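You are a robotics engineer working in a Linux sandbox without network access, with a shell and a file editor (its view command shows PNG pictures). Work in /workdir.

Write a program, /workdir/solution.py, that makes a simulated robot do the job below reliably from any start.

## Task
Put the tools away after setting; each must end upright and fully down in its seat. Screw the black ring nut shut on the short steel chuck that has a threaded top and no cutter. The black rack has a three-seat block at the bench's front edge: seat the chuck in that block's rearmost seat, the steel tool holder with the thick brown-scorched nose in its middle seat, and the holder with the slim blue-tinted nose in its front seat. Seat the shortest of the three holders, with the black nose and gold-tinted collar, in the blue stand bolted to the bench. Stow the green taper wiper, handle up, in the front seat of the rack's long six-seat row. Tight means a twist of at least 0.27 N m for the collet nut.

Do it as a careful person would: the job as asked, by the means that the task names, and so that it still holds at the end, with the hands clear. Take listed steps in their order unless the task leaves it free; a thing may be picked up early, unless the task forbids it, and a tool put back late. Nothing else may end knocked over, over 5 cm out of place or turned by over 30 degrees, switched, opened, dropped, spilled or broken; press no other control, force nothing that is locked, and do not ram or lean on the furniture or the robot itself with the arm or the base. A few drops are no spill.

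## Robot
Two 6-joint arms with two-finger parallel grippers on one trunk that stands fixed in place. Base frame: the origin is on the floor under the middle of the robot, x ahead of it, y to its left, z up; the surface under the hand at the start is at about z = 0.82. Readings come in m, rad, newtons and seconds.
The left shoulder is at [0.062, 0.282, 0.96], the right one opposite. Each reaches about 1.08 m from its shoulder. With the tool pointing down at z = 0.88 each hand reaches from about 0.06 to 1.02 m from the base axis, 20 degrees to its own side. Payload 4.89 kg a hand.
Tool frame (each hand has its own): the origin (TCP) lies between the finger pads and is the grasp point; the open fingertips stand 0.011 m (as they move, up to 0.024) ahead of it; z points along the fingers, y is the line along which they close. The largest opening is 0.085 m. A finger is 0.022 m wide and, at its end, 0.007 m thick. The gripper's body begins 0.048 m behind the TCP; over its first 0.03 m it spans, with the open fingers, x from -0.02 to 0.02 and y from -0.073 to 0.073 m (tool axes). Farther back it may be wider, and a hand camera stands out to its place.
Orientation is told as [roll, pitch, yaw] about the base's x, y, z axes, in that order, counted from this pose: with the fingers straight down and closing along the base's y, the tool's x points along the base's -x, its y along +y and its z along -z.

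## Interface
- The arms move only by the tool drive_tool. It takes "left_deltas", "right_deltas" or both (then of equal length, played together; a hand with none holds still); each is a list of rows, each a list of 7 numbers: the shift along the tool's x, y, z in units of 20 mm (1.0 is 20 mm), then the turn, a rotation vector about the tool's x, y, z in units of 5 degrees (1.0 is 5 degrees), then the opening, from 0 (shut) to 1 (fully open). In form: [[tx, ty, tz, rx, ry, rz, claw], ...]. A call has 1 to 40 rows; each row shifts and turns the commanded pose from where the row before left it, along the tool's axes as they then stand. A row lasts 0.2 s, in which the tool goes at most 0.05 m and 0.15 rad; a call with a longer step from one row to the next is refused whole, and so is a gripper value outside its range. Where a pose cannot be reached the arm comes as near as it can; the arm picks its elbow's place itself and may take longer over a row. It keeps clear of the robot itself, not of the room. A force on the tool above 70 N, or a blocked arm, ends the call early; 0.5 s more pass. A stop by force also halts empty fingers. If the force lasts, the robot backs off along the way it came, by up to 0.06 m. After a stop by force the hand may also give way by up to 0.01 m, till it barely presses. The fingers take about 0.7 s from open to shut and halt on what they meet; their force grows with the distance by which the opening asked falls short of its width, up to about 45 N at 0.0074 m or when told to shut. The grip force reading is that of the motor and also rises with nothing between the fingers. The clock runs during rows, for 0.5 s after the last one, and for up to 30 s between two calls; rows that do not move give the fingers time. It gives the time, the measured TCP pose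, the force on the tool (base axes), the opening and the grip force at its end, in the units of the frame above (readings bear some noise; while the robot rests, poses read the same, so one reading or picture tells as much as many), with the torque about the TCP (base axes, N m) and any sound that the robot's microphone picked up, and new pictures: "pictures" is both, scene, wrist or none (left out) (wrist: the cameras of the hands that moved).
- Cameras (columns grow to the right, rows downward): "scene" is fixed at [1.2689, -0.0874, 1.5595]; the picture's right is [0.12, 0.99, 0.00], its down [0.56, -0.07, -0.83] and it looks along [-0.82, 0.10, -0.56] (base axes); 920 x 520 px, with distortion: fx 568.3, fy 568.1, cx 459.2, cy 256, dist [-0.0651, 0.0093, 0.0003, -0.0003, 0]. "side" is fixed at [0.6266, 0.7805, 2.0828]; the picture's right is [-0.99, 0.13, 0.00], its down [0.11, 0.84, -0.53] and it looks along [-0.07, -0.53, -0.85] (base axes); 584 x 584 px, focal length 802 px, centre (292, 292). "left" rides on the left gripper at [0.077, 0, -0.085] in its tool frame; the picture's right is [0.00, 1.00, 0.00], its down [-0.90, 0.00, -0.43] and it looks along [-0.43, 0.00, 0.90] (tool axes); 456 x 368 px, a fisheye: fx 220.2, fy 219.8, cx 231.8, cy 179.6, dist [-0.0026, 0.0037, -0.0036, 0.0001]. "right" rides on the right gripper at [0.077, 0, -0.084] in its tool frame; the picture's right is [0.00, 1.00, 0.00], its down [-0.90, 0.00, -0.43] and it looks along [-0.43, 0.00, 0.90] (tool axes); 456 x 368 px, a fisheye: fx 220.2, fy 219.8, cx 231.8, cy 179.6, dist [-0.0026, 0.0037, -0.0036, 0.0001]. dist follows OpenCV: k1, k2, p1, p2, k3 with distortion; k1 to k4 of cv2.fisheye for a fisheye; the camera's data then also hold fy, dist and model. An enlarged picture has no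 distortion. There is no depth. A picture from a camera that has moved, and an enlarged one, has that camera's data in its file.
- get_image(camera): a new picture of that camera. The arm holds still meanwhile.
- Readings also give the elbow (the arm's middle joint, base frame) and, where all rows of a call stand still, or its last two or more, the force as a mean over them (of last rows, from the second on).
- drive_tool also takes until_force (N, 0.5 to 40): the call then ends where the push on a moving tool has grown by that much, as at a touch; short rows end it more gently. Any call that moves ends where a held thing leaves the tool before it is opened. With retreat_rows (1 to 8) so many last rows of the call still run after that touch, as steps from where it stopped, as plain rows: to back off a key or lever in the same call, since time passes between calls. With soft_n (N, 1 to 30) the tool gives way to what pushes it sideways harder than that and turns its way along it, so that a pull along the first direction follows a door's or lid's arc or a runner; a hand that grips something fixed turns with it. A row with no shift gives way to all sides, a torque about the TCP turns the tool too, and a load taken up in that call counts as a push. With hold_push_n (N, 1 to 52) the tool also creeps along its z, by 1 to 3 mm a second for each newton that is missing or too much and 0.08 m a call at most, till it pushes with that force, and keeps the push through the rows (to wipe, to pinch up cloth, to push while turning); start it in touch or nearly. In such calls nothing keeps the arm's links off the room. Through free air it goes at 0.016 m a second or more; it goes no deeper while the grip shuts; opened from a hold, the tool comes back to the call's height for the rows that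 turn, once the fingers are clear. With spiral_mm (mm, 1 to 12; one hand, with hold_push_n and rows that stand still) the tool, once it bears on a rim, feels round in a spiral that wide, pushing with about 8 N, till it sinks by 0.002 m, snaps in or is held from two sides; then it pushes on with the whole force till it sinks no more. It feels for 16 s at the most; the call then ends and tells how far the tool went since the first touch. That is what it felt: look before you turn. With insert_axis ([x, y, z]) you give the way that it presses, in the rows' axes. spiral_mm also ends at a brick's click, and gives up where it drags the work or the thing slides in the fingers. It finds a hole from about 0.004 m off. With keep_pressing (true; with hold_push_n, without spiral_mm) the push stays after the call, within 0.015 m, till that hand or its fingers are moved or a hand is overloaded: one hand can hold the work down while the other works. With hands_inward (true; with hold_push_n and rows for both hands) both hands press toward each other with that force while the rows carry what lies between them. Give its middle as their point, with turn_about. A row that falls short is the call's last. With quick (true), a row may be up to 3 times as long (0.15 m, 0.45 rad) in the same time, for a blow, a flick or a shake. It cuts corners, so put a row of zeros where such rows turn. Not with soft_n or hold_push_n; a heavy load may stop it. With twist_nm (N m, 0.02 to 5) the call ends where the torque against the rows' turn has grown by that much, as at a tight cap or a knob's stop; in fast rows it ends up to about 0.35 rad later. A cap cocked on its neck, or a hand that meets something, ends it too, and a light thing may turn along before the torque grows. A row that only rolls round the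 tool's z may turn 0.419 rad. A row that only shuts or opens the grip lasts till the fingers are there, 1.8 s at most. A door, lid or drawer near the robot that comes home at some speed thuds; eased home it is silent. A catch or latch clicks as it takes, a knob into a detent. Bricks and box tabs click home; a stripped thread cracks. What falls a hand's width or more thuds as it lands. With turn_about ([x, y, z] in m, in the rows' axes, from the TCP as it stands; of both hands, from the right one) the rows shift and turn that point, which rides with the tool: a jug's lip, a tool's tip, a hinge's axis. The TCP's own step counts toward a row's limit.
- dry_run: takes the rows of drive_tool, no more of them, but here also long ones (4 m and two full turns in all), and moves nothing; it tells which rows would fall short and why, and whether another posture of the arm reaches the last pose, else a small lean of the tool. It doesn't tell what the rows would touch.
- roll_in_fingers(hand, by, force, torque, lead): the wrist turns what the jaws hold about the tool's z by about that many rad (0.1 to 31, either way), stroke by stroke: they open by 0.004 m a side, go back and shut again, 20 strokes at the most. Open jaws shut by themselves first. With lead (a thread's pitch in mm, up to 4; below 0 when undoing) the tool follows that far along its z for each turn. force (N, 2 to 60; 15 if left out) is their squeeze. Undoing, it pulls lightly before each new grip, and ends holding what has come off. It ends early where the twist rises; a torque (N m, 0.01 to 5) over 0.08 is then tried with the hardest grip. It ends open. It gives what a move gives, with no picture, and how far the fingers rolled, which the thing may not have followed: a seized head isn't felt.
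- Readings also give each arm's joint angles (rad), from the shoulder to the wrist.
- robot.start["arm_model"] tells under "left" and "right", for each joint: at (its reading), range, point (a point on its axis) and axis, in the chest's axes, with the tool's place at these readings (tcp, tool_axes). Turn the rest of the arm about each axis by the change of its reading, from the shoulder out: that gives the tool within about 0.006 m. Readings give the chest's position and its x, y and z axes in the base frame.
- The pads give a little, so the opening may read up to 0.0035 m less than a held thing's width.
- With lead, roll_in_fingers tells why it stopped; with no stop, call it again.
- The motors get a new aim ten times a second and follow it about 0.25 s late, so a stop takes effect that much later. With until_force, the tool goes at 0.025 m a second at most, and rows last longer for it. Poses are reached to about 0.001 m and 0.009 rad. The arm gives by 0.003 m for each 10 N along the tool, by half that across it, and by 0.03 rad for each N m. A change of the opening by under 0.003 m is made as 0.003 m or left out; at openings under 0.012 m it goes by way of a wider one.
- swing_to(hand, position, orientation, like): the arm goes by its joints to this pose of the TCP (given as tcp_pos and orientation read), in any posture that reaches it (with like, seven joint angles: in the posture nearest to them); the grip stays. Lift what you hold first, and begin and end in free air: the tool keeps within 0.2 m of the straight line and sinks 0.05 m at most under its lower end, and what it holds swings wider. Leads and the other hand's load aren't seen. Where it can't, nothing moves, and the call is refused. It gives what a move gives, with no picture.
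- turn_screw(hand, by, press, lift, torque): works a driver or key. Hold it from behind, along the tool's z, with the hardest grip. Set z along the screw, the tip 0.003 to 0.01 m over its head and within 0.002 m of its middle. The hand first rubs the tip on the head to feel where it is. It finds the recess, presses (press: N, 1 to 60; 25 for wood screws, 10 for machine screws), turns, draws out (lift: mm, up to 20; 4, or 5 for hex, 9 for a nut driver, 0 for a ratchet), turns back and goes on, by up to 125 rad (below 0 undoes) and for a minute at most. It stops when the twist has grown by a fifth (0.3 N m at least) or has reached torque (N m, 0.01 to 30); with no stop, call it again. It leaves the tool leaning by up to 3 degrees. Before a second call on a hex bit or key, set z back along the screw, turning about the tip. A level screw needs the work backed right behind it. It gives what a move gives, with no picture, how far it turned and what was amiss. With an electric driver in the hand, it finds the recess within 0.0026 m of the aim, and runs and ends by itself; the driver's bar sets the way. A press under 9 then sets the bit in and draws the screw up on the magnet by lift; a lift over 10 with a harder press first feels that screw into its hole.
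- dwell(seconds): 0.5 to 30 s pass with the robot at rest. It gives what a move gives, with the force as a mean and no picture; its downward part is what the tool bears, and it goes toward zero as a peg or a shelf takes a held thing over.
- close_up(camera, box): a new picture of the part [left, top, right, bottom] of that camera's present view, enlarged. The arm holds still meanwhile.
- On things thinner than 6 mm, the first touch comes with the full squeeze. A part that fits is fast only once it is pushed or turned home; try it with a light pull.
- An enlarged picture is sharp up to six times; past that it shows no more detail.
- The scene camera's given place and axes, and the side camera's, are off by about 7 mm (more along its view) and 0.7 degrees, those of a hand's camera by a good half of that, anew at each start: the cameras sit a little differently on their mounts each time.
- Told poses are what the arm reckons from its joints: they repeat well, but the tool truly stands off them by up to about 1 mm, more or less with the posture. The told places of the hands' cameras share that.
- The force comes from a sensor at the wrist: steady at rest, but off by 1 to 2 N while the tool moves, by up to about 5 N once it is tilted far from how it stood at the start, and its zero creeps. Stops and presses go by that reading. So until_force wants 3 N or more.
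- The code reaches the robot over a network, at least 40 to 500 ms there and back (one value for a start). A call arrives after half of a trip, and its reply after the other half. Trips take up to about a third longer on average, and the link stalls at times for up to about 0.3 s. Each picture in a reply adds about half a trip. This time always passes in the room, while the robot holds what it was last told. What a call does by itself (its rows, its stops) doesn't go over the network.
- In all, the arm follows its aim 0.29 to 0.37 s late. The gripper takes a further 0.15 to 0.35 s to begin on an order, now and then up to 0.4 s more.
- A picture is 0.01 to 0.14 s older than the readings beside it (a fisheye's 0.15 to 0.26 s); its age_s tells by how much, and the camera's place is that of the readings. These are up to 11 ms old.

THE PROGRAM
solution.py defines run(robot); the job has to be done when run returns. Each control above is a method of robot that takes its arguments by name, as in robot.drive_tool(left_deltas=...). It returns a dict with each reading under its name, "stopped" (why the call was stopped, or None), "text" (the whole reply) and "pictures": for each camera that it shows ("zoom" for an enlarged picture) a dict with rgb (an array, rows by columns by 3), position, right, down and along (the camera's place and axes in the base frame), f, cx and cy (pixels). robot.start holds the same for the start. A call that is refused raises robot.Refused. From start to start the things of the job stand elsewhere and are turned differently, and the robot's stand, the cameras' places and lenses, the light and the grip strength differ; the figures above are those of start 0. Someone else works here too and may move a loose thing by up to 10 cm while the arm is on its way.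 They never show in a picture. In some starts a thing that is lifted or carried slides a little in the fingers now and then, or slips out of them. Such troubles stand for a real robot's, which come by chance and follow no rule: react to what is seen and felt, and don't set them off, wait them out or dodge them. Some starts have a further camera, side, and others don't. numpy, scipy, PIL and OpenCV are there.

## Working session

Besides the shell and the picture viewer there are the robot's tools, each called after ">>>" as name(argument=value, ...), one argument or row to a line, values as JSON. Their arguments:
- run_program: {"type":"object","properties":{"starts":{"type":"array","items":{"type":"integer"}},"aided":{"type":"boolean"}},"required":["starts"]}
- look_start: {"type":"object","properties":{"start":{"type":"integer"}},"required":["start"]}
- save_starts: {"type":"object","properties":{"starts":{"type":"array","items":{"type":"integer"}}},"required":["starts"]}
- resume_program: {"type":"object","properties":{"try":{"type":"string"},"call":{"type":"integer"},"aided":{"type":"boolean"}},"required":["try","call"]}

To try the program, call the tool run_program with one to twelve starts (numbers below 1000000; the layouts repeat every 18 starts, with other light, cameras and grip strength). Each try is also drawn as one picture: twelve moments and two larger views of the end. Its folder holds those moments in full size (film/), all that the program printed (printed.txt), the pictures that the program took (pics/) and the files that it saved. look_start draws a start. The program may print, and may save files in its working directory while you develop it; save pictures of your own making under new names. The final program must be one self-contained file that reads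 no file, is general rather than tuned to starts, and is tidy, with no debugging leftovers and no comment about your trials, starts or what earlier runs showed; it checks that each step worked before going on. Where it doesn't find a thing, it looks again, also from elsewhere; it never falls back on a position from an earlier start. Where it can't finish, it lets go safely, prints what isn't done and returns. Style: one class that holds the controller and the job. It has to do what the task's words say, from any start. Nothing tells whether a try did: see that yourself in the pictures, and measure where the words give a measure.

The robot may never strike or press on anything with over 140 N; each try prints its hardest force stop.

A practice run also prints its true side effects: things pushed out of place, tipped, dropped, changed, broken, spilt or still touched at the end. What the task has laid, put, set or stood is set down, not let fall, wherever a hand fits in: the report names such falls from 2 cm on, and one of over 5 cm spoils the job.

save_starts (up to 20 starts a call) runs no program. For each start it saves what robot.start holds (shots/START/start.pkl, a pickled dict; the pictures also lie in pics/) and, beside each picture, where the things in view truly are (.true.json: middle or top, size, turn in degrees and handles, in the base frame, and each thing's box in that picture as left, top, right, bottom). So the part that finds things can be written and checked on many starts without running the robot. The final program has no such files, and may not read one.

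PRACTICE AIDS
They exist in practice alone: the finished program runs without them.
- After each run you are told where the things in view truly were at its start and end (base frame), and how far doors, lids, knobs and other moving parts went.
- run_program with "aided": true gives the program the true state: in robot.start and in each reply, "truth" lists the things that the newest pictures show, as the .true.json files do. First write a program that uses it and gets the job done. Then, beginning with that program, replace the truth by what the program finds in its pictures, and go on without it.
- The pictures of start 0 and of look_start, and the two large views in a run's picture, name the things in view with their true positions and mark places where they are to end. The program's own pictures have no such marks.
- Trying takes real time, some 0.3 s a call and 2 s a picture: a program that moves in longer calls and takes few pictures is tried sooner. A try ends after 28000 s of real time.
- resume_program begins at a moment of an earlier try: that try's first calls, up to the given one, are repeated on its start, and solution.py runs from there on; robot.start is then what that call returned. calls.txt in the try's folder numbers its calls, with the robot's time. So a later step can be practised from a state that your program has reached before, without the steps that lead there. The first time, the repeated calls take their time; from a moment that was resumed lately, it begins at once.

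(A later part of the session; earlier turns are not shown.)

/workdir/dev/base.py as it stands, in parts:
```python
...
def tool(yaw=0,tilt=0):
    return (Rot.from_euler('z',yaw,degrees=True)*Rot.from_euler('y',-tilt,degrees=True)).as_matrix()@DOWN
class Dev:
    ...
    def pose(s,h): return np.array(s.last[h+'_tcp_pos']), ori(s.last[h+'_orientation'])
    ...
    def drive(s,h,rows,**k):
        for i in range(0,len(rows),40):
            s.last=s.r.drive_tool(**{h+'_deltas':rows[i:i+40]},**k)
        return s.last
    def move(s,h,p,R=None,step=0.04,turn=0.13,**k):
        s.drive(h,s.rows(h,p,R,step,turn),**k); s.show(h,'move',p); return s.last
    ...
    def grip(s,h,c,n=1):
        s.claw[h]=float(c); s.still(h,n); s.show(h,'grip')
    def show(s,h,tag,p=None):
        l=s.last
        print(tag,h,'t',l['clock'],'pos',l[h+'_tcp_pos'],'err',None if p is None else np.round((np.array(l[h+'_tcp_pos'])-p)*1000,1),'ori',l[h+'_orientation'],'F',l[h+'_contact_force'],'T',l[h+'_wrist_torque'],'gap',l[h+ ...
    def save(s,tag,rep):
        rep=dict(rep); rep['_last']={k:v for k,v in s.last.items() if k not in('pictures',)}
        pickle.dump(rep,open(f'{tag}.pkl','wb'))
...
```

View /workdir/tmp/m.png

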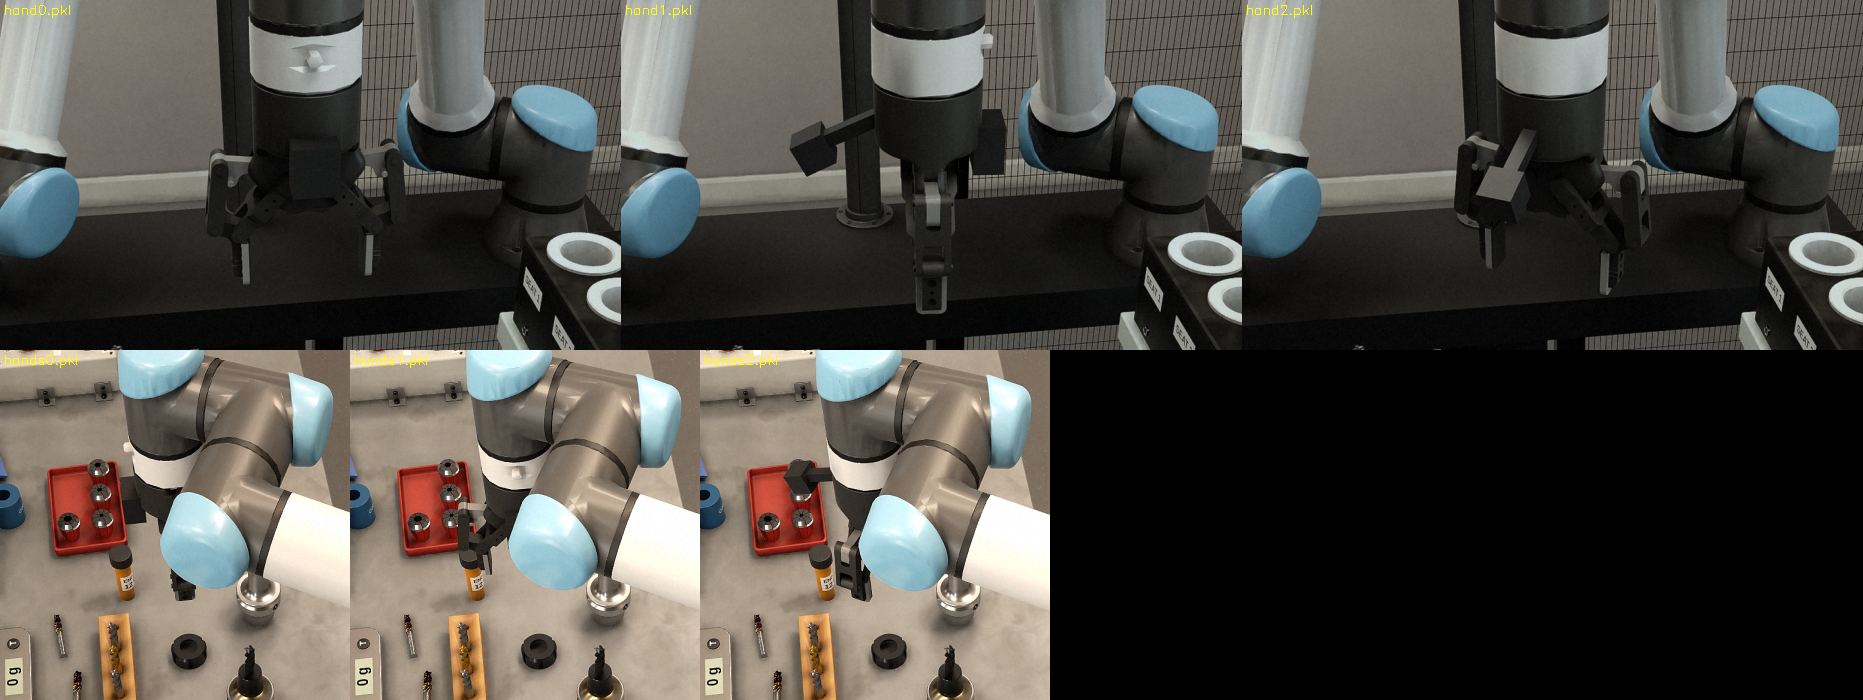

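View /workdir/tmp/m2.png

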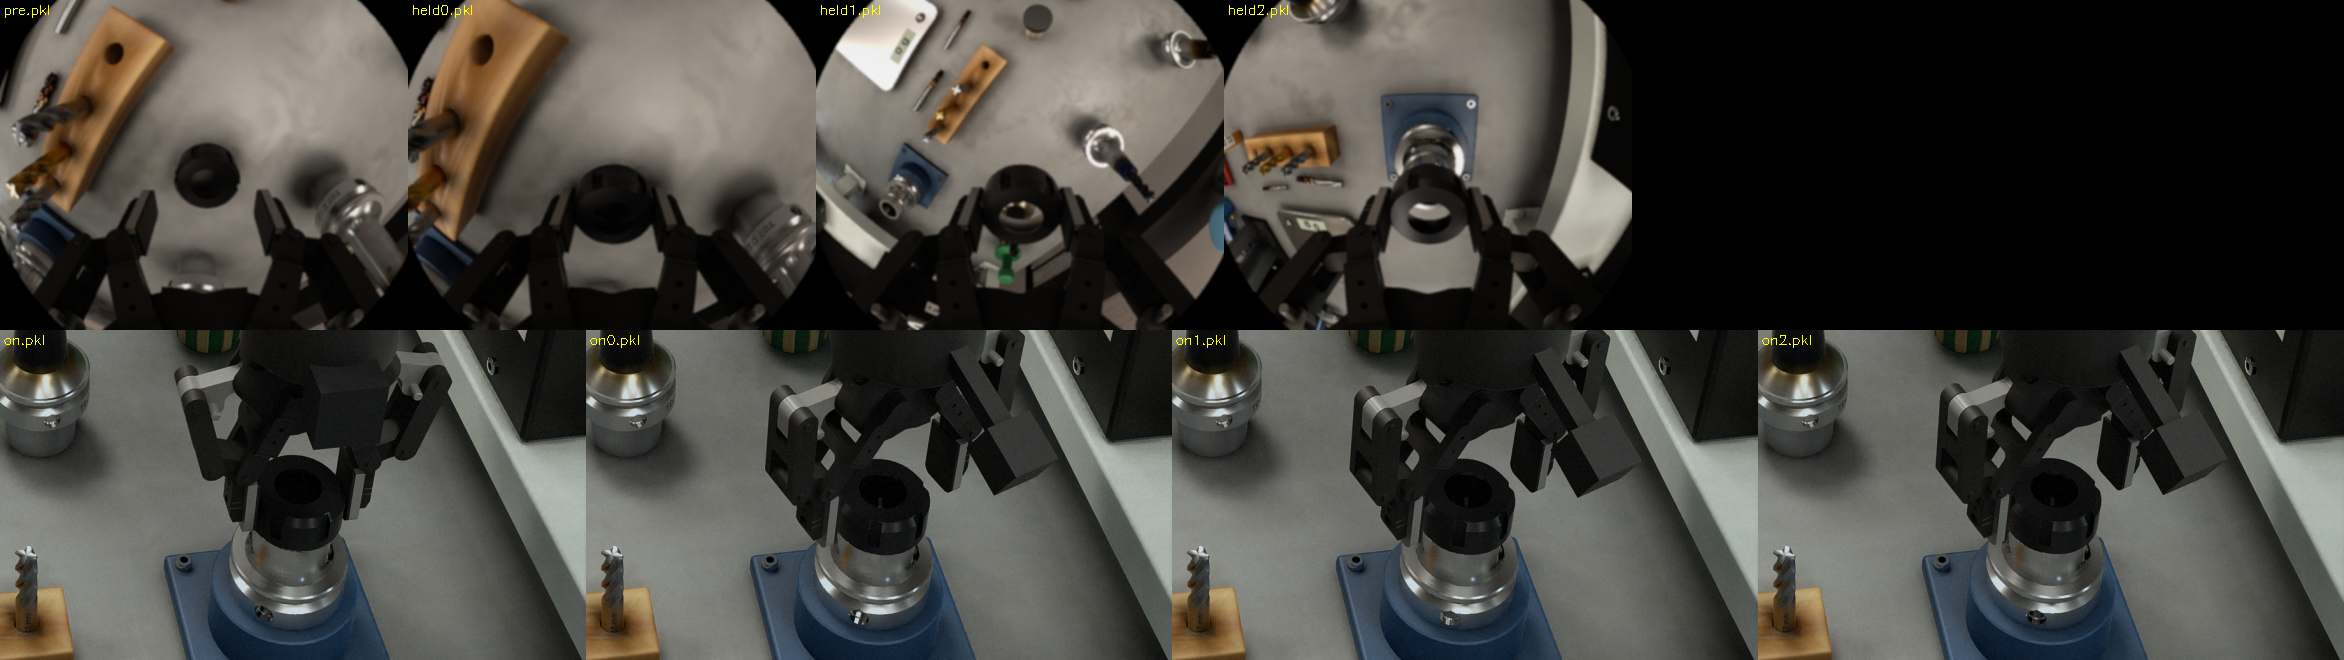

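```bash
cd /workdir; cat > dev/e3.py <<'E'
def tr(d):
    rep=d.r.get_image(camera='scene')
    T={t['name']:t for t in rep['truth']}
    n,c=T['collet nut'],T['collet chuck']
    return f"nut {n['centre']} {n['yaw']} chuck {c['centre']} {c['yaw']} tilt {c['tilt']} rel {(n['yaw']-c['yaw'])%360}"
def run(robot):
    d=Dev(robot); h='left'; d.claw[h]=0.85
    d.move(h,[0.72,0.12,0.9385],tool(-80,0))
    d.move(h,[0.72,0.12,0.9385],tool(60,0))
    d.grip(h,0)
    print(tr(d))
    for i in range(3):
        d.drive(h,[[0,0,0,0,0,0.5,0]]*3+[[0]*7]*3); d.show(h,'free'); print(tr(d))
    for push in (15,30,45):
        d.drive(h,[[0]*7]*8,hold_push_n=push,keep_pressing=True); d.show(h,f'push{push}')
        for i in range(4):
            d.drive(h,[[0,0,0,0,0,0.3,0]]*6+[[0]*7]*2,hold_push_n=push,keep_pressing=True); d.show(h,f'turn{push}'); print(tr(d))
    print(d.last['text'])
    for i in range(6):
        d.drive(h,[[0,0,0,0,0,-0.3,0]]*4+[[0]*7]*2,hold_push_n=push,keep_pressing=True); d.show(h,f'back{push}'); print(tr(d))
E
cat dev/base.py dev/e3.py > solution.py
```

```text
(no output)
```

>>> resume_program(
  try="003_start0",
  call=45,
  aided=true,
)

```text
start 0: the program ran to its end; ended at 191 s after 49 calls; force stops 0; side effects: chuck is still touched; chuck/cap is still touched; picture: runs/004_start0/film.png
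truly, at the start (base frame, m): collet chuck middle [0.72, 0.12, 0.882], turned -90.0 degrees; taper wiper middle [0.467, 0.138, 0.873], turned 21.0 degrees; rack seat 7 top [0.47, 0.455, 1.008], turned -90.0 degrees; rack seat 3 top [0.654, 0.317, 1.008], turned -90.0 degrees; tool holder middle [0.523, -0.378, 0.907], turned 161.0 degrees; rack seat 2 top [0.549, 0.311, 1.008], turned -90.0 degrees; tool holder middle [0.513, -0.161, 0.912], turned 80.0 degrees; rack seat 1 top [0.462, 0.303, 1.008], turned -90.0 degrees; tool holder middle [0.546, 0.008, 0.897], turned 134.0 degrees; assembly stand top [0.72, 0.12, 0.832], turned -90.0 degrees
truly, at the end (base frame, m): collet chuck middle [0.721, 0.12, 0.882], turned -165.0 degrees; taper wiper middle [0.467, 0.138, 0.873], turned 21.0 degrees; rack seat 7 top [0.47, 0.455, 1.008], turned -90.0 degrees; rack seat 3 top [0.654, 0.317, 1.008], turned -90.0 degrees; tool holder middle [0.523, -0.378, 0.907], turned 161.0 degrees; rack seat 2 top [0.549, 0.311, 1.008], turned -90.0 degrees; tool holder middle [0.513, -0.161, 0.912], turned 80.0 degrees; rack seat 1 top [0.462, 0.303, 1.008], turned -90.0 degrees; tool holder middle [0.546, 0.008, 0.897], turned 134.0 degrees; assembly stand top [0.72, 0.12, 0.832], turned -90.0 degrees; collet nut middle [0.721, 0.12, 0.927], turned 69.0 degrees; 12 mm end mill middle [0.72, -0.023, 0.869], turned -90.0 degrees; 12 mm end mill middle [0.72, -0.061, 0.869], turned -70.0 degrees; worn 12 mm end mill middle [0.781, -0.046, 0.826], turned -4.0 degrees; end mill block middle [0.72, -0.08, 0.838], turned -90.0 degrees; 12 mm end mill middle [0.72, -0.099, 0.869], turned -50.0 degrees
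 [0.0, -0.007, -1.215] F [-5.8, -0.1, 45.0] T [0.06, 0.3, 0.64] gap 0.048 gf 37.1 stop None
nut [0.721, 0.12, 0.927] 36.0 chuck [0.721, 0.12, 0.882] 162.0 tilt 0 rel 234.0
clock: 177.8
left_tcp_pos: [0.7209, 0.1186, 0.9125]
left_orientation: [0.0, -0.007, -1.215]
left_contact_force: [-5.8, -0.1, 45.0]
left_mean force: [-5.83, 0.1, 45.06]
left_still pressing with: 45
left_wrist_torque: [0.06, 0.3, 0.64]
left_finger_gap: 0.048
left_grasp_force: 37.1
left_joint angles: [0.239, 0.634, 0.0, 1.328, 1.965, 1.566, -0.976]
left_elbow: [0.3029, 0.3533, 1.303]
right_tcp_pos: [0.3478, -0.4505, 1.2502]
right_orientation: [0.0, -0.002, 0.0]
right_contact_force: [0.0, 0.1, 0.3]
right_mean force: [0.08, 0.25, 0.27]
right_wrist_torque: [0.0, 0.0, 0.0]
right_finger_gap: 0.0852
right_grasp_force: 0.0
right_joint angles: [-0.583, -0.492, 0.0, 1.649, 1.157, 1.571, -0.581]
right_elbow: [-0.1042, -0.3039, 1.335]
left joints allow a turn about the tool's z of: [1.92, -4.014]
chest position: [-0.0012, -0.0003, 0.9601]
chest axes: [[1.0, 0.0, 0.0012], [0.0, 1.0, 0.0002], [-0.0012, -0.0002, 1.0]]
back45 left t 180.0 pos [0.7209, 0.1185, 0.9125] err None ori [0.0, -0.005, -1.152] F [-5.6, 1.2, 46.7] T [0.03, 0.36, -0.6] gap 0.048 gf 36.6 stop None
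nut [0.721, 0.12, 0.927] 40.0 chuck [0.721, 0.12, 0.882] 166.0 tilt 0 rel 234.0
back45 left t 182.2 pos [0.7209, 0.1182, 0.9124] err None ori [0.002, -0.005, -1.047] F [-5.0, 0.3, 45.3] T [0.04, 0.31, -0.6] gap 0.048 gf 36.8 stop None
nut [0.721, 0.12, 0.927] 45.0 chuck [0.721, 0.12, 0.882] 171.0 tilt 0 rel 234.0
back45 left t 184.5 pos [0.7211, 0.1185, 0.9124] err None ori [0.002, -0.005, -0.939] F [-5.1, 1.1, 44.4] T [0.04, 0.25, -0.61] gap 0.048 gf 36.7 stop None
nut [0.721, 0.12, 0.927] 52.0 chuck [0.721, 0.12, 0.882] 178.0 tilt 0 rel 234.0
back45 left t 186.7 pos [0.7212, 0.1187, 0.9124] err None ori [0.002, -0.005, -0.834] F [-2.2, 0.5, 46.2] T [0.02, 0.33, -0.59] gap 0.048 gf 36.9 stop None
nut [0.721, 0.12, 0.927] 58.0 chuck [0.721, 0.12, 0.882] -176.0 tilt 0 rel 234.0
back45 left t 188.9 pos [0.7212, 0.119, 0.9124] err None ori [0.002, -0.007, -0.733] F [-5.9, 1.6, 46.9] T [-0.04, 0.28, -0.6] gap 0.048 gf 36.7 stop None
nut [0.721, 0.12, 0.927] 63.0 chuck [0.721, 0.12, 0.882] -171.0 tilt 0 rel 234.0
back45 left t 191.1 pos [0.7213, 0.1187, 0.9124] err None ori [0.0, -0.007, -0.627] F [-2.4, 0.5, 47.0] T [0.07, 0.49, -0.59] gap 0.0475 gf 36.5 stop None
nut [0.721, 0.12, 0.927] 69.0 chuck [0.721, 0.12, 0.882] -165.0 tilt 0 rel 234.0
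```

```bash
cd /workdir; R=runs/$(ls runs | tail -1); grep -v -E '^(right_|chest|left_elbow|\[)' $R/printed.txt | cut -c1-230
```

```text
move left t 126.0 pos [0.7203, 0.1198, 0.9393] err [ 0.3 -0.2  0.8] ori [0.002, -0.003, -1.396] F [-0.1, 0.4, 0.6] T [-0.05, -0.02, 0.01] gap 0.0727 gf 0.0 stop None
move left t 130.6 pos [0.7202, 0.1199, 0.9395] err [ 0.2 -0.1  1. ] ori [0.0, 0.003, 1.047] F [0.2, 0.0, 0.5] T [-0.01, 0.02, 0.0] gap 0.0727 gf 0.0 stop None
grip left t 133.2 pos [0.7202, 0.1199, 0.9396] err None ori [0.0, 0.003, 1.045] F [0.3, 0.2, 0.6] T [-0.04, 0.03, 0.0] gap 0.0497 gf 44.5 stop None
nut [0.72, 0.12, 0.928] 156.0 chuck [0.72, 0.12, 0.882] -80.0 tilt 0 rel 236.0
free left t 135.4 pos [0.7202, 0.1199, 0.9396] err None ori [0.0, 0.003, 0.918] F [0.5, 0.5, 0.7] T [-0.08, 0.06, 0.08] gap 0.0497 gf 44.3 stop None
nut [0.72, 0.12, 0.928] 149.0 chuck [0.72, 0.12, 0.882] -87.0 tilt 0 rel 236.0
free left t 137.5 pos [0.7203, 0.1199, 0.9396] err None ori [0.0, 0.004, 0.785] F [0.4, 0.0, 0.5] T [-0.02, 0.01, 0.08] gap 0.0497 gf 44.6 stop None
nut [0.72, 0.12, 0.928] 142.0 chuck [0.72, 0.12, 0.882] -95.0 tilt 0 rel 237.0
free left t 139.7 pos [0.7204, 0.12, 0.9396] err None ori [0.0, 0.004, 0.655] F [0.1, 0.4, 0.4] T [-0.07, 0.01, 0.1] gap 0.0497 gf 44.2 stop None
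nut [0.72, 0.12, 0.928] 134.0 chuck [0.72, 0.12, 0.882] -102.0 tilt 0 rel 236.0
push15 left t 142.3 pos [0.7204, 0.12, 0.9395] err None ori [-0.002, 0.002, 0.655] F [-2.6, 1.6, 14.4] T [-0.03, 0.11, 0.08] gap 0.0497 gf 44.6 stop None
turn15 left t 144.6 pos [0.7207, 0.1201, 0.9378] err None ori [-0.002, -0.003, 0.5] F [0.7, 0.8, 15.7] T [0.0, 0.14, 0.06] gap 0.0485 gf 39.3 stop None
nut [0.721, 0.12, 0.927] 133.0 chuck [0.721, 0.12, 0.882] -104.0 tilt 0 rel 237.0
turn15 left t 147.2 pos [0.7206, 0.12, 0.9377] err None ori [-0.002, -0.002, 0.342] F [-2.8, 1.4, 14.5] T [-0.08, -0.07, 0.21] gap 0.0485 gf 40.5 stop None
nut [0.721, 0.12, 0.927] 124.0 chuck [0.721, 0.12, 0.882] -112.0 tilt 0 rel 236.0
turn15 left t 149.8 pos [0.7207, 0.1201, 0.9376] err None ori [-0.002, 0.0, 0.188] F [-1.8, 1.4, 15.2] T [-0.05, -0.02, 0.27] gap 0.0485 gf 39.6 stop None
nut [0.721, 0.12, 0.927] 115.0 chuck [0.721, 0.12, 0.882] -121.0 tilt 0 rel 236.0
turn15 left t 152.4 pos [0.7207, 0.12, 0.9375] err None ori [-0.002, 0.0, 0.031] F [0.4, 0.8, 15.0] T [-0.06, -0.03, 0.24] gap 0.0485 gf 39.8 stop None
nut [0.721, 0.12, 0.927] 107.0 chuck [0.721, 0.12, 0.882] -130.0 tilt 0 rel 237.0
push30 left t 155.0 pos [0.7207, 0.12, 0.9374] err None ori [-0.002, -0.004, 0.03] F [-2.1, 1.5, 28.9] T [0.0, 0.05, 0.23] gap 0.0485 gf 39.7 stop None
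turn30 left t 157.3 pos [0.7208, 0.1197, 0.9322] err None ori [-0.002, -0.005, -0.122] F [-0.9, 1.5, 28.1] T [-0.06, 0.09, 0.4] gap 0.0485 gf 38.5 stop None
nut [0.721, 0.12, 0.927] 99.0 chuck [0.721, 0.12, 0.882] -137.0 tilt 0 rel 236.0
turn30 left t 159.9 pos [0.721, 0.1193, 0.9285] err None ori [-0.002, -0.007, -0.277] F [-1.6, -1.0, 28.9] T [-0.08, 0.15, 0.4] gap 0.0485 gf 38.0 stop None
nut [0.721, 0.12, 0.927] 90.0 chuck [0.721, 0.12, 0.882] -145.0 tilt 0 rel 235.0
turn30 left t 162.6 pos [0.7212, 0.1193, 0.9239] err None ori [0.0, -0.005, -0.438] F [-1.6, 2.0, 29.0] T [-0.17, 0.05, 0.4] gap 0.048 gf 38.0 stop None
nut [0.721, 0.12, 0.927] 81.0 chuck [0.721, 0.12, 0.882] -154.0 tilt 0 rel 235.0
turn30 left t 165.2 pos [0.7209, 0.1193, 0.9223] err None ori [0.0, -0.011, -0.592] F [-2.2, 1.6, 30.6] T [-0.02, 0.09, 0.38] gap 0.0485 gf 37.7 stop None
nut [0.721, 0.12, 0.927] 73.0 chuck [0.721, 0.12, 0.882] -161.0 tilt 0 rel 234.0
push45 left t 167.8 pos [0.7212, 0.119, 0.9126] err None ori [0.0, -0.009, -0.601] F [-5.8, 0.8, 45.4] T [-0.05, 0.24, 0.22] gap 0.0475 gf 36.6 stop None
turn45 left t 170.1 pos [0.7212, 0.1191, 0.9125] err None ori [0.0, -0.009, -0.74] F [-5.1, 0.3, 45.6] T [0.04, 0.35, 0.61] gap 0.0475 gf 36.9 stop None
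nut [0.721, 0.12, 0.927] 63.0 chuck [0.721, 0.12, 0.882] -171.0 tilt 0 rel 234.0
turn45 left t 172.7 pos [0.7212, 0.1186, 0.9125] err None ori [0.0, -0.009, -0.902] F [-2.2, -1.2, 43.8] T [0.1, 0.29, 0.59] gap 0.0475 gf 37.2 stop None
nut [0.721, 0.12, 0.927] 54.0 chuck [0.721, 0.12, 0.882] 180.0 tilt 0 rel 234.0
turn45 left t 175.3 pos [0.7209, 0.1185, 0.9125] err None ori [0.0, -0.007, -1.056] F [-6.0, 0.6, 45.2] T [-0.22, 0.34, 0.64] gap 0.048 gf 36.9 stop None
nut [0.721, 0.12, 0.927] 45.0 chuck [0.721, 0.12, 0.882] 171.0 tilt 0 rel 234.0
turn45 left t 177.8 pos [0.7209, 0.1186, 0.9125] err None ori [0.0, -0.007, -1.215] F [-5.8, -0.1, 45.0] T [0.06, 0.3, 0.64] gap 0.048 gf 37.1 stop None
nut [0.721, 0.12, 0.927] 36.0 chuck [0.721, 0.12, 0.882] 162.0 tilt 0 rel 234.0
clock: 177.8
left_tcp_pos: [0.7209, 0.1186, 0.9125]
left_orientation: [0.0, -0.007, -1.215]
left_contact_force: [-5.8, -0.1, 45.0]
left_mean force: [-5.83, 0.1, 45.06]
left_still pressing with: 45
left_wrist_torque: [0.06, 0.3, 0.64]
left_finger_gap: 0.048
left_grasp_force: 37.1
left_joint angles: [0.239, 0.634, 0.0, 1.328, 1.965, 1.566, -0.976]
left joints allow a turn about the tool's z of: [1.92, -4.014]
back45 left t 180.0 pos [0.7209, 0.1185, 0.9125] err None ori [0.0, -0.005, -1.152] F [-5.6, 1.2, 46.7] T [0.03, 0.36, -0.6] gap 0.048 gf 36.6 stop None
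nut [0.721, 0.12, 0.927] 40.0 chuck [0.721, 0.12, 0.882] 166.0 tilt 0 rel 234.0
back45 left t 182.2 pos [0.7209, 0.1182, 0.9124] err None ori [0.002, -0.005, -1.047] F [-5.0, 0.3, 45.3] T [0.04, 0.31, -0.6] gap 0.048 gf 36.8 stop None
nut [0.721, 0.12, 0.927] 45.0 chuck [0.721, 0.12, 0.882] 171.0 tilt 0 rel 234.0
back45 left t 184.5 pos [0.7211, 0.1185, 0.9124] err None ori [0.002, -0.005, -0.939] F [-5.1, 1.1, 44.4] T [0.04, 0.25, -0.61] gap 0.048 gf 36.7 stop None
nut [0.721, 0.12, 0.927] 52.0 chuck [0.721, 0.12, 0.882] 178.0 tilt 0 rel 234.0
back45 left t 186.7 pos [0.7212, 0.1187, 0.9124] err None ori [0.002, -0.005, -0.834] F [-2.2, 0.5, 46.2] T [0.02, 0.33, -0.59] gap 0.048 gf 36.9 stop None
nut [0.721, 0.12, 0.927] 58.0 chuck [0.721, 0.12, 0.882] -176.0 tilt 0 rel 234.0
back45 left t 188.9 pos [0.7212, 0.119, 0.9124] err None ori [0.002, -0.007, -0.733] F [-5.9, 1.6, 46.9] T [-0.04, 0.28, -0.6] gap 0.048 gf 36.7 stop None
nut [0.721, 0.12, 0.927] 63.0 chuck [0.721, 0.12, 0.882] -171.0 tilt 0 rel 234.0
back45 left t 191.1 pos [0.7213, 0.1187, 0.9124] err None ori [0.0, -0.007, -0.627] F [-2.4, 0.5, 47.0] T [0.07, 0.49, -0.59] gap 0.0475 gf 36.5 stop None
nut [0.721, 0.12, 0.927] 69.0 chuck [0.721, 0.12, 0.882] -165.0 tilt 0 rel 234.0
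```

```bash
cd /workdir; cat > dev/e4.py <<'E'
KIND={0.174:'brown',0.185:'blue',0.154:'black'}
GRIP={'brown':0.103,'blue':0.120,'black':0.086}
class A(Dev):
    def see(s,cam,tag=None):
        rep=s.r.get_image(camera=cam)
        if tag: s.save(tag,rep)
        s.note(rep)
    def note(s,rep):
        for t in rep['truth']:
            n=t['name']
            if n=='tool holder': n=KIND.get(max(t['size']),'holder%s'%t['size'])
            old=s.T.get(n); s.T[n]=t
            if 'centre' in t and (old is None or old!=t) and ('mill' not in n and 'tube' not in n or old is not None): print('     T',n,t['centre'],t['size'],t['yaw'],t['tilt'],t['foot_top_z'])
    def xy(s,n): t=s.T[n]; return np.array(t.get('centre',t.get('top'))[:2])
    def fine(s,h,p,R=None,**k):
        s.move(h,p,R,**k)
        for i in range(2):
            q,Q=s.pose(h)
            if np.linalg.norm(q-p)<0.001 and (R is None or Rot.from_matrix(Q.T@R).magnitude()<0.008): break
            s.move(h,p,R)
    def show(s,h,tag,p=None):
        l=s.last
        print(tag,h[0],'t',l['clock'],l[h+'_tcp_pos'],'' if p is None else np.round((np.array(l[h+'_tcp_pos'])-p)*1000,1),l[h+'_orientation'],'F',l[h+'_contact_force'],'T',l[h+'_wrist_torque'],'gap',l[h+'_finger_gap'],l[h+'_grasp_force'],l['stopped'] or '',[ (k,v) for k,v in l.items() if 'sound' in k or 'heard' in k] or '')
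    def carry(s,h,name,dest,z0,z1,zfree,R1):
        p,R=s.pose(h)
        s.move(h,p+[0,0,0.02]); s.see(h)
        s.move(h,[p[0],p[1],zfree]); s.see(h,name+'_up')
        s.move(h,[*dest,zfree],R1); s.see(h)
        if s.last[h+'_finger_gap']<0.005:
            print('LOST',name,s.last['text']); s.see('scene',name+'_lost'); return False
        s.fine(h,np.array([*dest,z1+0.04]),R1); s.see(h,name+'_over')
        s.move(h,[*dest,z1-0.015],step=0.004,until_force=14); s.see(h,name+'_in')
        s.grip(h,0.8); s.see(h)
        p,R=s.pose(h); s.move(h,p-R[:,2]*0.09); s.see(h,name+'_done')
        return True
def run(robot):
    d=A(robot); d.T={}; d.note(robot.start)
    d.move('right',[0.35,-0.45,1.25],tool(0,0))
    h='left'; st=d.xy('assembly stand')
    nut=st+[-0.1,-0.22]
    d.move(h,[*nut,1.05],tool(130,0)); d.see(h); nut=d.xy('collet nut')
    d.claw[h]=0.75
    d.fine(h,np.array([*nut,0.90]),tool(130,0)); d.see(h)
    if np.linalg.norm(nut-d.xy('collet nut'))>0.003:
        print('MOVED'); nut=d.xy('collet nut'); d.move(h,[*d.pose(h)[0][:2],1.05]); d.move(h,[*nut,1.05]); d.move(h,[*nut,0.9])
    d.move(h,[*nut,0.843],until_force=8)
    d.grip(h,0)
    d.move(h,[*nut,0.87]); d.see(h)
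    d.move(h,[*nut,1.05]); d.see(h)
    d.move(h,[*st,1.05],tool(120,0)); d.see(h)
    if d.last[h+'_finger_gap']<0.03: print('LOST nut'); d.see('scene','nutlost'); return
    d.fine(h,np.array([*st,0.965]),tool(120,0)); d.see(h)
    d.move(h,[*st,0.935],step=0.002,until_force=5); d.see(h)
    for i in range(5):
        d.drive(h,[[0,0,0,0,0,4,0]]*14,hold_push_n=12,twist_nm=0.14); d.show(h,'stroke'); d.see(h)
        stop=d.last['stopped']
        d.grip(h,0.75)
        d.move(h,[*st,0.938])
        n=int(round((2.6-d.last[h+'_joint angles'][6])/np.radians(20)))
        d.drive(h,[[0,0,0,0,0,-4,0.75]]*n); d.fine(h,np.array([*st,0.938]))
        d.grip(h,0)
        if stop: break
    d.drive(h,[[0,0,0,0,0,0,0]]*8+[[0,0,0,0,0,1,0]]*8,hold_push_n=28); d.show(h,'tight'); d.see(h)
    d.grip(h,0.75); d.move(h,[*st,0.934],tool(40,0)); d.fine(h,np.array([*st,0.934]),tool(40,0)); d.grip(h,0)
    d.carry(h,'chuck',d.xy('rack seat 3'),0.934,0.934+0.15,1.16,tool(0,0))
    d.move(h,[0.40,0.50,1.3],tool(0,0))
    h='right'
    for name,seat in (('brown','rack seat 2'),('blue','rack seat 1'),('black','assembly stand')):
        R=tool(0,45); g=0.82+GRIP[name]
        d.claw[h]=0.8
        for i in range(3):
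            xy=d.xy(name); p=np.array([*xy,g])
            d.move(h,p-R[:,2]*0.2,R); d.see(h)
            d.move(h,p-R[:,2]*0.08,R); d.see(h,name+'_pre')
            if np.linalg.norm(xy-d.xy(name))<0.003: break
            print('MOVED'); d.move(h,p-R[:,2]*0.2,R)
        d.fine(h,p-R[:,2]*0.004,R,step=0.02); d.grip(h,0); d.see(h,name+'_grip')
        dest=d.xy(seat); yaw=np.degrees(np.arctan2(dest[1]+0.42,dest[0]-0.06))
        if name=='black' and np.linalg.norm(d.xy('taper wiper')-dest+0.125*np.array([np.cos(np.radians(yaw)),np.sin(np.radians(yaw))]))<0.05: yaw=-10
        R1=tool(yaw,45)
        z1=GRIP[name]+(0.833 if name=='black' else 0.983)
        ok=d.carry(h,name,dest-R1[:2,2]*0.004,g,z1+0.003,GRIP[name]+(1.0 if name=='black' else 1.05),R1)
        p,R=d.pose(h); d.move(h,[p[0]-0.05,p[1]-0.15,1.2],tool(0,45))
    d.move(h,[0.35,-0.45,1.25],tool(0,0))
    h='left'; d.claw[h]=0.7
    for i in range(3):
        xy=d.xy('taper wiper')
        d.move(h,[*xy,1.25],tool(90,0)); d.move(h,[*xy,0.97],tool(90,0)); d.see(h)
        if np.linalg.norm(xy-d.xy('taper wiper'))<0.003: break
        print('MOVED'); d.move(h,[*xy,1.25])
    d.move(h,[*xy,0.912],until_force=8); d.grip(h,0)
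    d.carry(h,'wiper',d.xy('rack seat 7'),0.912,0.912+0.16,1.3,tool(0,0))
    d.see('scene')
E
cat dev/base.py dev/e4.py > solution.py
```

```text
(no output)
```

>>> run_program(
  starts=[0],
  aided=true,
)

```text
start 0: the program ran to its end; ended at 192 s after 146 calls; force stops 0; side effects: none; picture: runs/005_start0/film.png
truly, at the start (base frame, m): collet chuck middle [0.72, 0.12, 0.882], turned -90.0 degrees; taper wiper middle [0.467, 0.138, 0.873], turned 21.0 degrees; rack seat 7 top [0.47, 0.455, 1.008], turned -90.0 degrees; rack seat 3 top [0.654, 0.317, 1.008], turned -90.0 degrees; tool holder middle [0.523, -0.378, 0.907], turned 161.0 degrees; rack seat 2 top [0.549, 0.311, 1.008], turned -90.0 degrees; tool holder middle [0.513, -0.161, 0.912], turned 80.0 degrees; rack seat 1 top [0.462, 0.303, 1.008], turned -90.0 degrees; tool holder middle [0.546, 0.008, 0.897], turned 134.0 degrees; assembly stand top [0.72, 0.12, 0.832], turned -90.0 degrees
truly, at the end (base frame, m): collet chuck middle [0.654, 0.316, 1.057], turned -157.0 degrees; taper wiper middle [0.467, 0.138, 0.873], turned 21.0 degrees; rack seat 7 top [0.47, 0.455, 1.008], turned -90.0 degrees; rack seat 3 top [0.654, 0.317, 1.008], turned -90.0 degrees; tool holder middle [0.549, 0.31, 1.095], turned -142.0 degrees; rack seat 2 top [0.549, 0.311, 1.008], turned -90.0 degrees; tool holder middle [0.463, 0.303, 1.1], turned 141.0 degrees; rack seat 1 top [0.462, 0.303, 1.008], turned -90.0 degrees; tool holder middle [0.72, 0.119, 0.91], turned 173.0 degrees; assembly stand top [0.72, 0.12, 0.832], turned -90.0 degrees; collet nut middle [0.654, 0.316, 1.103], turned 135.0 degrees
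.5, 0.8] T [-0.08, 0.0, 0.0] gap 0.0595 0.0  
move l t 180.2 [0.4681, 0.1378, 1.0012] [ 1.1 -0.2 31.2] [-0.001, 0.003, 1.573] F [0.1, 0.8, 0.9] T [-0.11, 0.0, 0.0] gap 0.0595 0.1 stopped in row 7 (left hand): the arm was blocked (forearm on something outside); the commanded pose is now the measured one 
     T 12 mm end mill [0.72, -0.023, 0.869] [0.012, 0.012, 0.083] -90.0 0 [0.828, 0.911]
     T 12 mm end mill [0.72, -0.061, 0.869] [0.012, 0.012, 0.083] -70.0 0 [0.828, 0.911]
     T 12 mm end mill [0.72, -0.099, 0.869] [0.012, 0.012, 0.083] -50.0 0 [0.828, 0.911]
move l t 182.7 [0.4624, 0.1333, 1.0076] [-4.6 -4.7 95.6] [-0.021, 0.009, 1.571] F [0.0, 0.5, 0.8] T [-0.07, 0.0, 0.01] gap 0.0595 0.0 stopped in row 1 (left hand): the arm was blocked (forearm on something outside); the commanded pose is now the measured one 
grip l t 184.4 [0.4624, 0.1332, 1.0078]  [-0.021, 0.009, 1.571] F [0.5, 0.5, 0.6] T [-0.07, 0.06, 0.0] gap 0.0 33.3  
move l t 185.3 [0.4623, 0.1336, 1.0283] [-0.1  0.4  0.5] [-0.023, 0.009, 1.571] F [0.2, 0.5, 0.3] T [-0.07, 0.01, 0.0] gap 0.0 33.1  
     T 12 mm end mill [0.72, -0.023, 0.869] [0.012, 0.012, 0.083] -90.0 0 [0.828, 0.911]
     T 12 mm end mill [0.72, -0.061, 0.869] [0.012, 0.012, 0.083] -70.0 0 [0.828, 0.911]
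     T 12 mm end mill [0.72, -0.099, 0.869] [0.012, 0.012, 0.083] -50.0 0 [0.828, 0.911]
move l t 187.9 [0.4624, 0.1329, 1.299] [ 0.  -0.3 -1. ] [-0.023, 0.009, 1.571] F [0.2, 0.9, 0.3] T [-0.14, 0.02, -0.01] gap 0.0 32.9  
move l t 191.4 [0.4703, 0.4554, 1.3003] [0.3 0.4 0.3] [0.0, 0.001, -0.001] F [0.5, 0.0, 0.8] T [0.0, 0.06, 0.01] gap 0.0 32.7  
LOST wiper clock: 191.4
left_tcp_pos: [0.4703, 0.4554, 1.3003]
left_orientation: [0.0, 0.001, -0.001]
left_contact_force: [0.5, 0.0, 0.8]
left_wrist_torque: [0.0, 0.06, 0.01]
left_finger_gap: 0.0
left_grasp_force: 32.7
left_joint angles: [-0.417, -0.157, 0.0, 1.302, 1.143, 1.571, -0.419]
left_elbow: [0.0019, 0.387, 1.3799]
right_tcp_pos: [0.35, -0.448, 1.2527]
right_orientation: [-0.005, 0.003, -0.002]
right_contact_force: [0.0, 0.4, 0.2]
right_wrist_torque: [-0.06, 0.01, 0.0]
right_finger_gap: 0.0684
right_grasp_force: 0.0
right_joint angles: [-0.567, -0.487, 0.0, 1.639, 1.154, 1.576, -0.565]
right_elbow: [-0.104, -0.307, 1.336]
left joints allow a turn about the tool's z of: [2.618, -3.316]
chest position: [-0.0002, -0.0001, 0.96]
chest axes: [[1.0, 0.0, 0.0001], [0.0, 1.0, 0.0001], [-0.0001, -0.0001, 1.0]]
hardest press of base, trunk or arm so far: 79 N
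stops so far: 2
```

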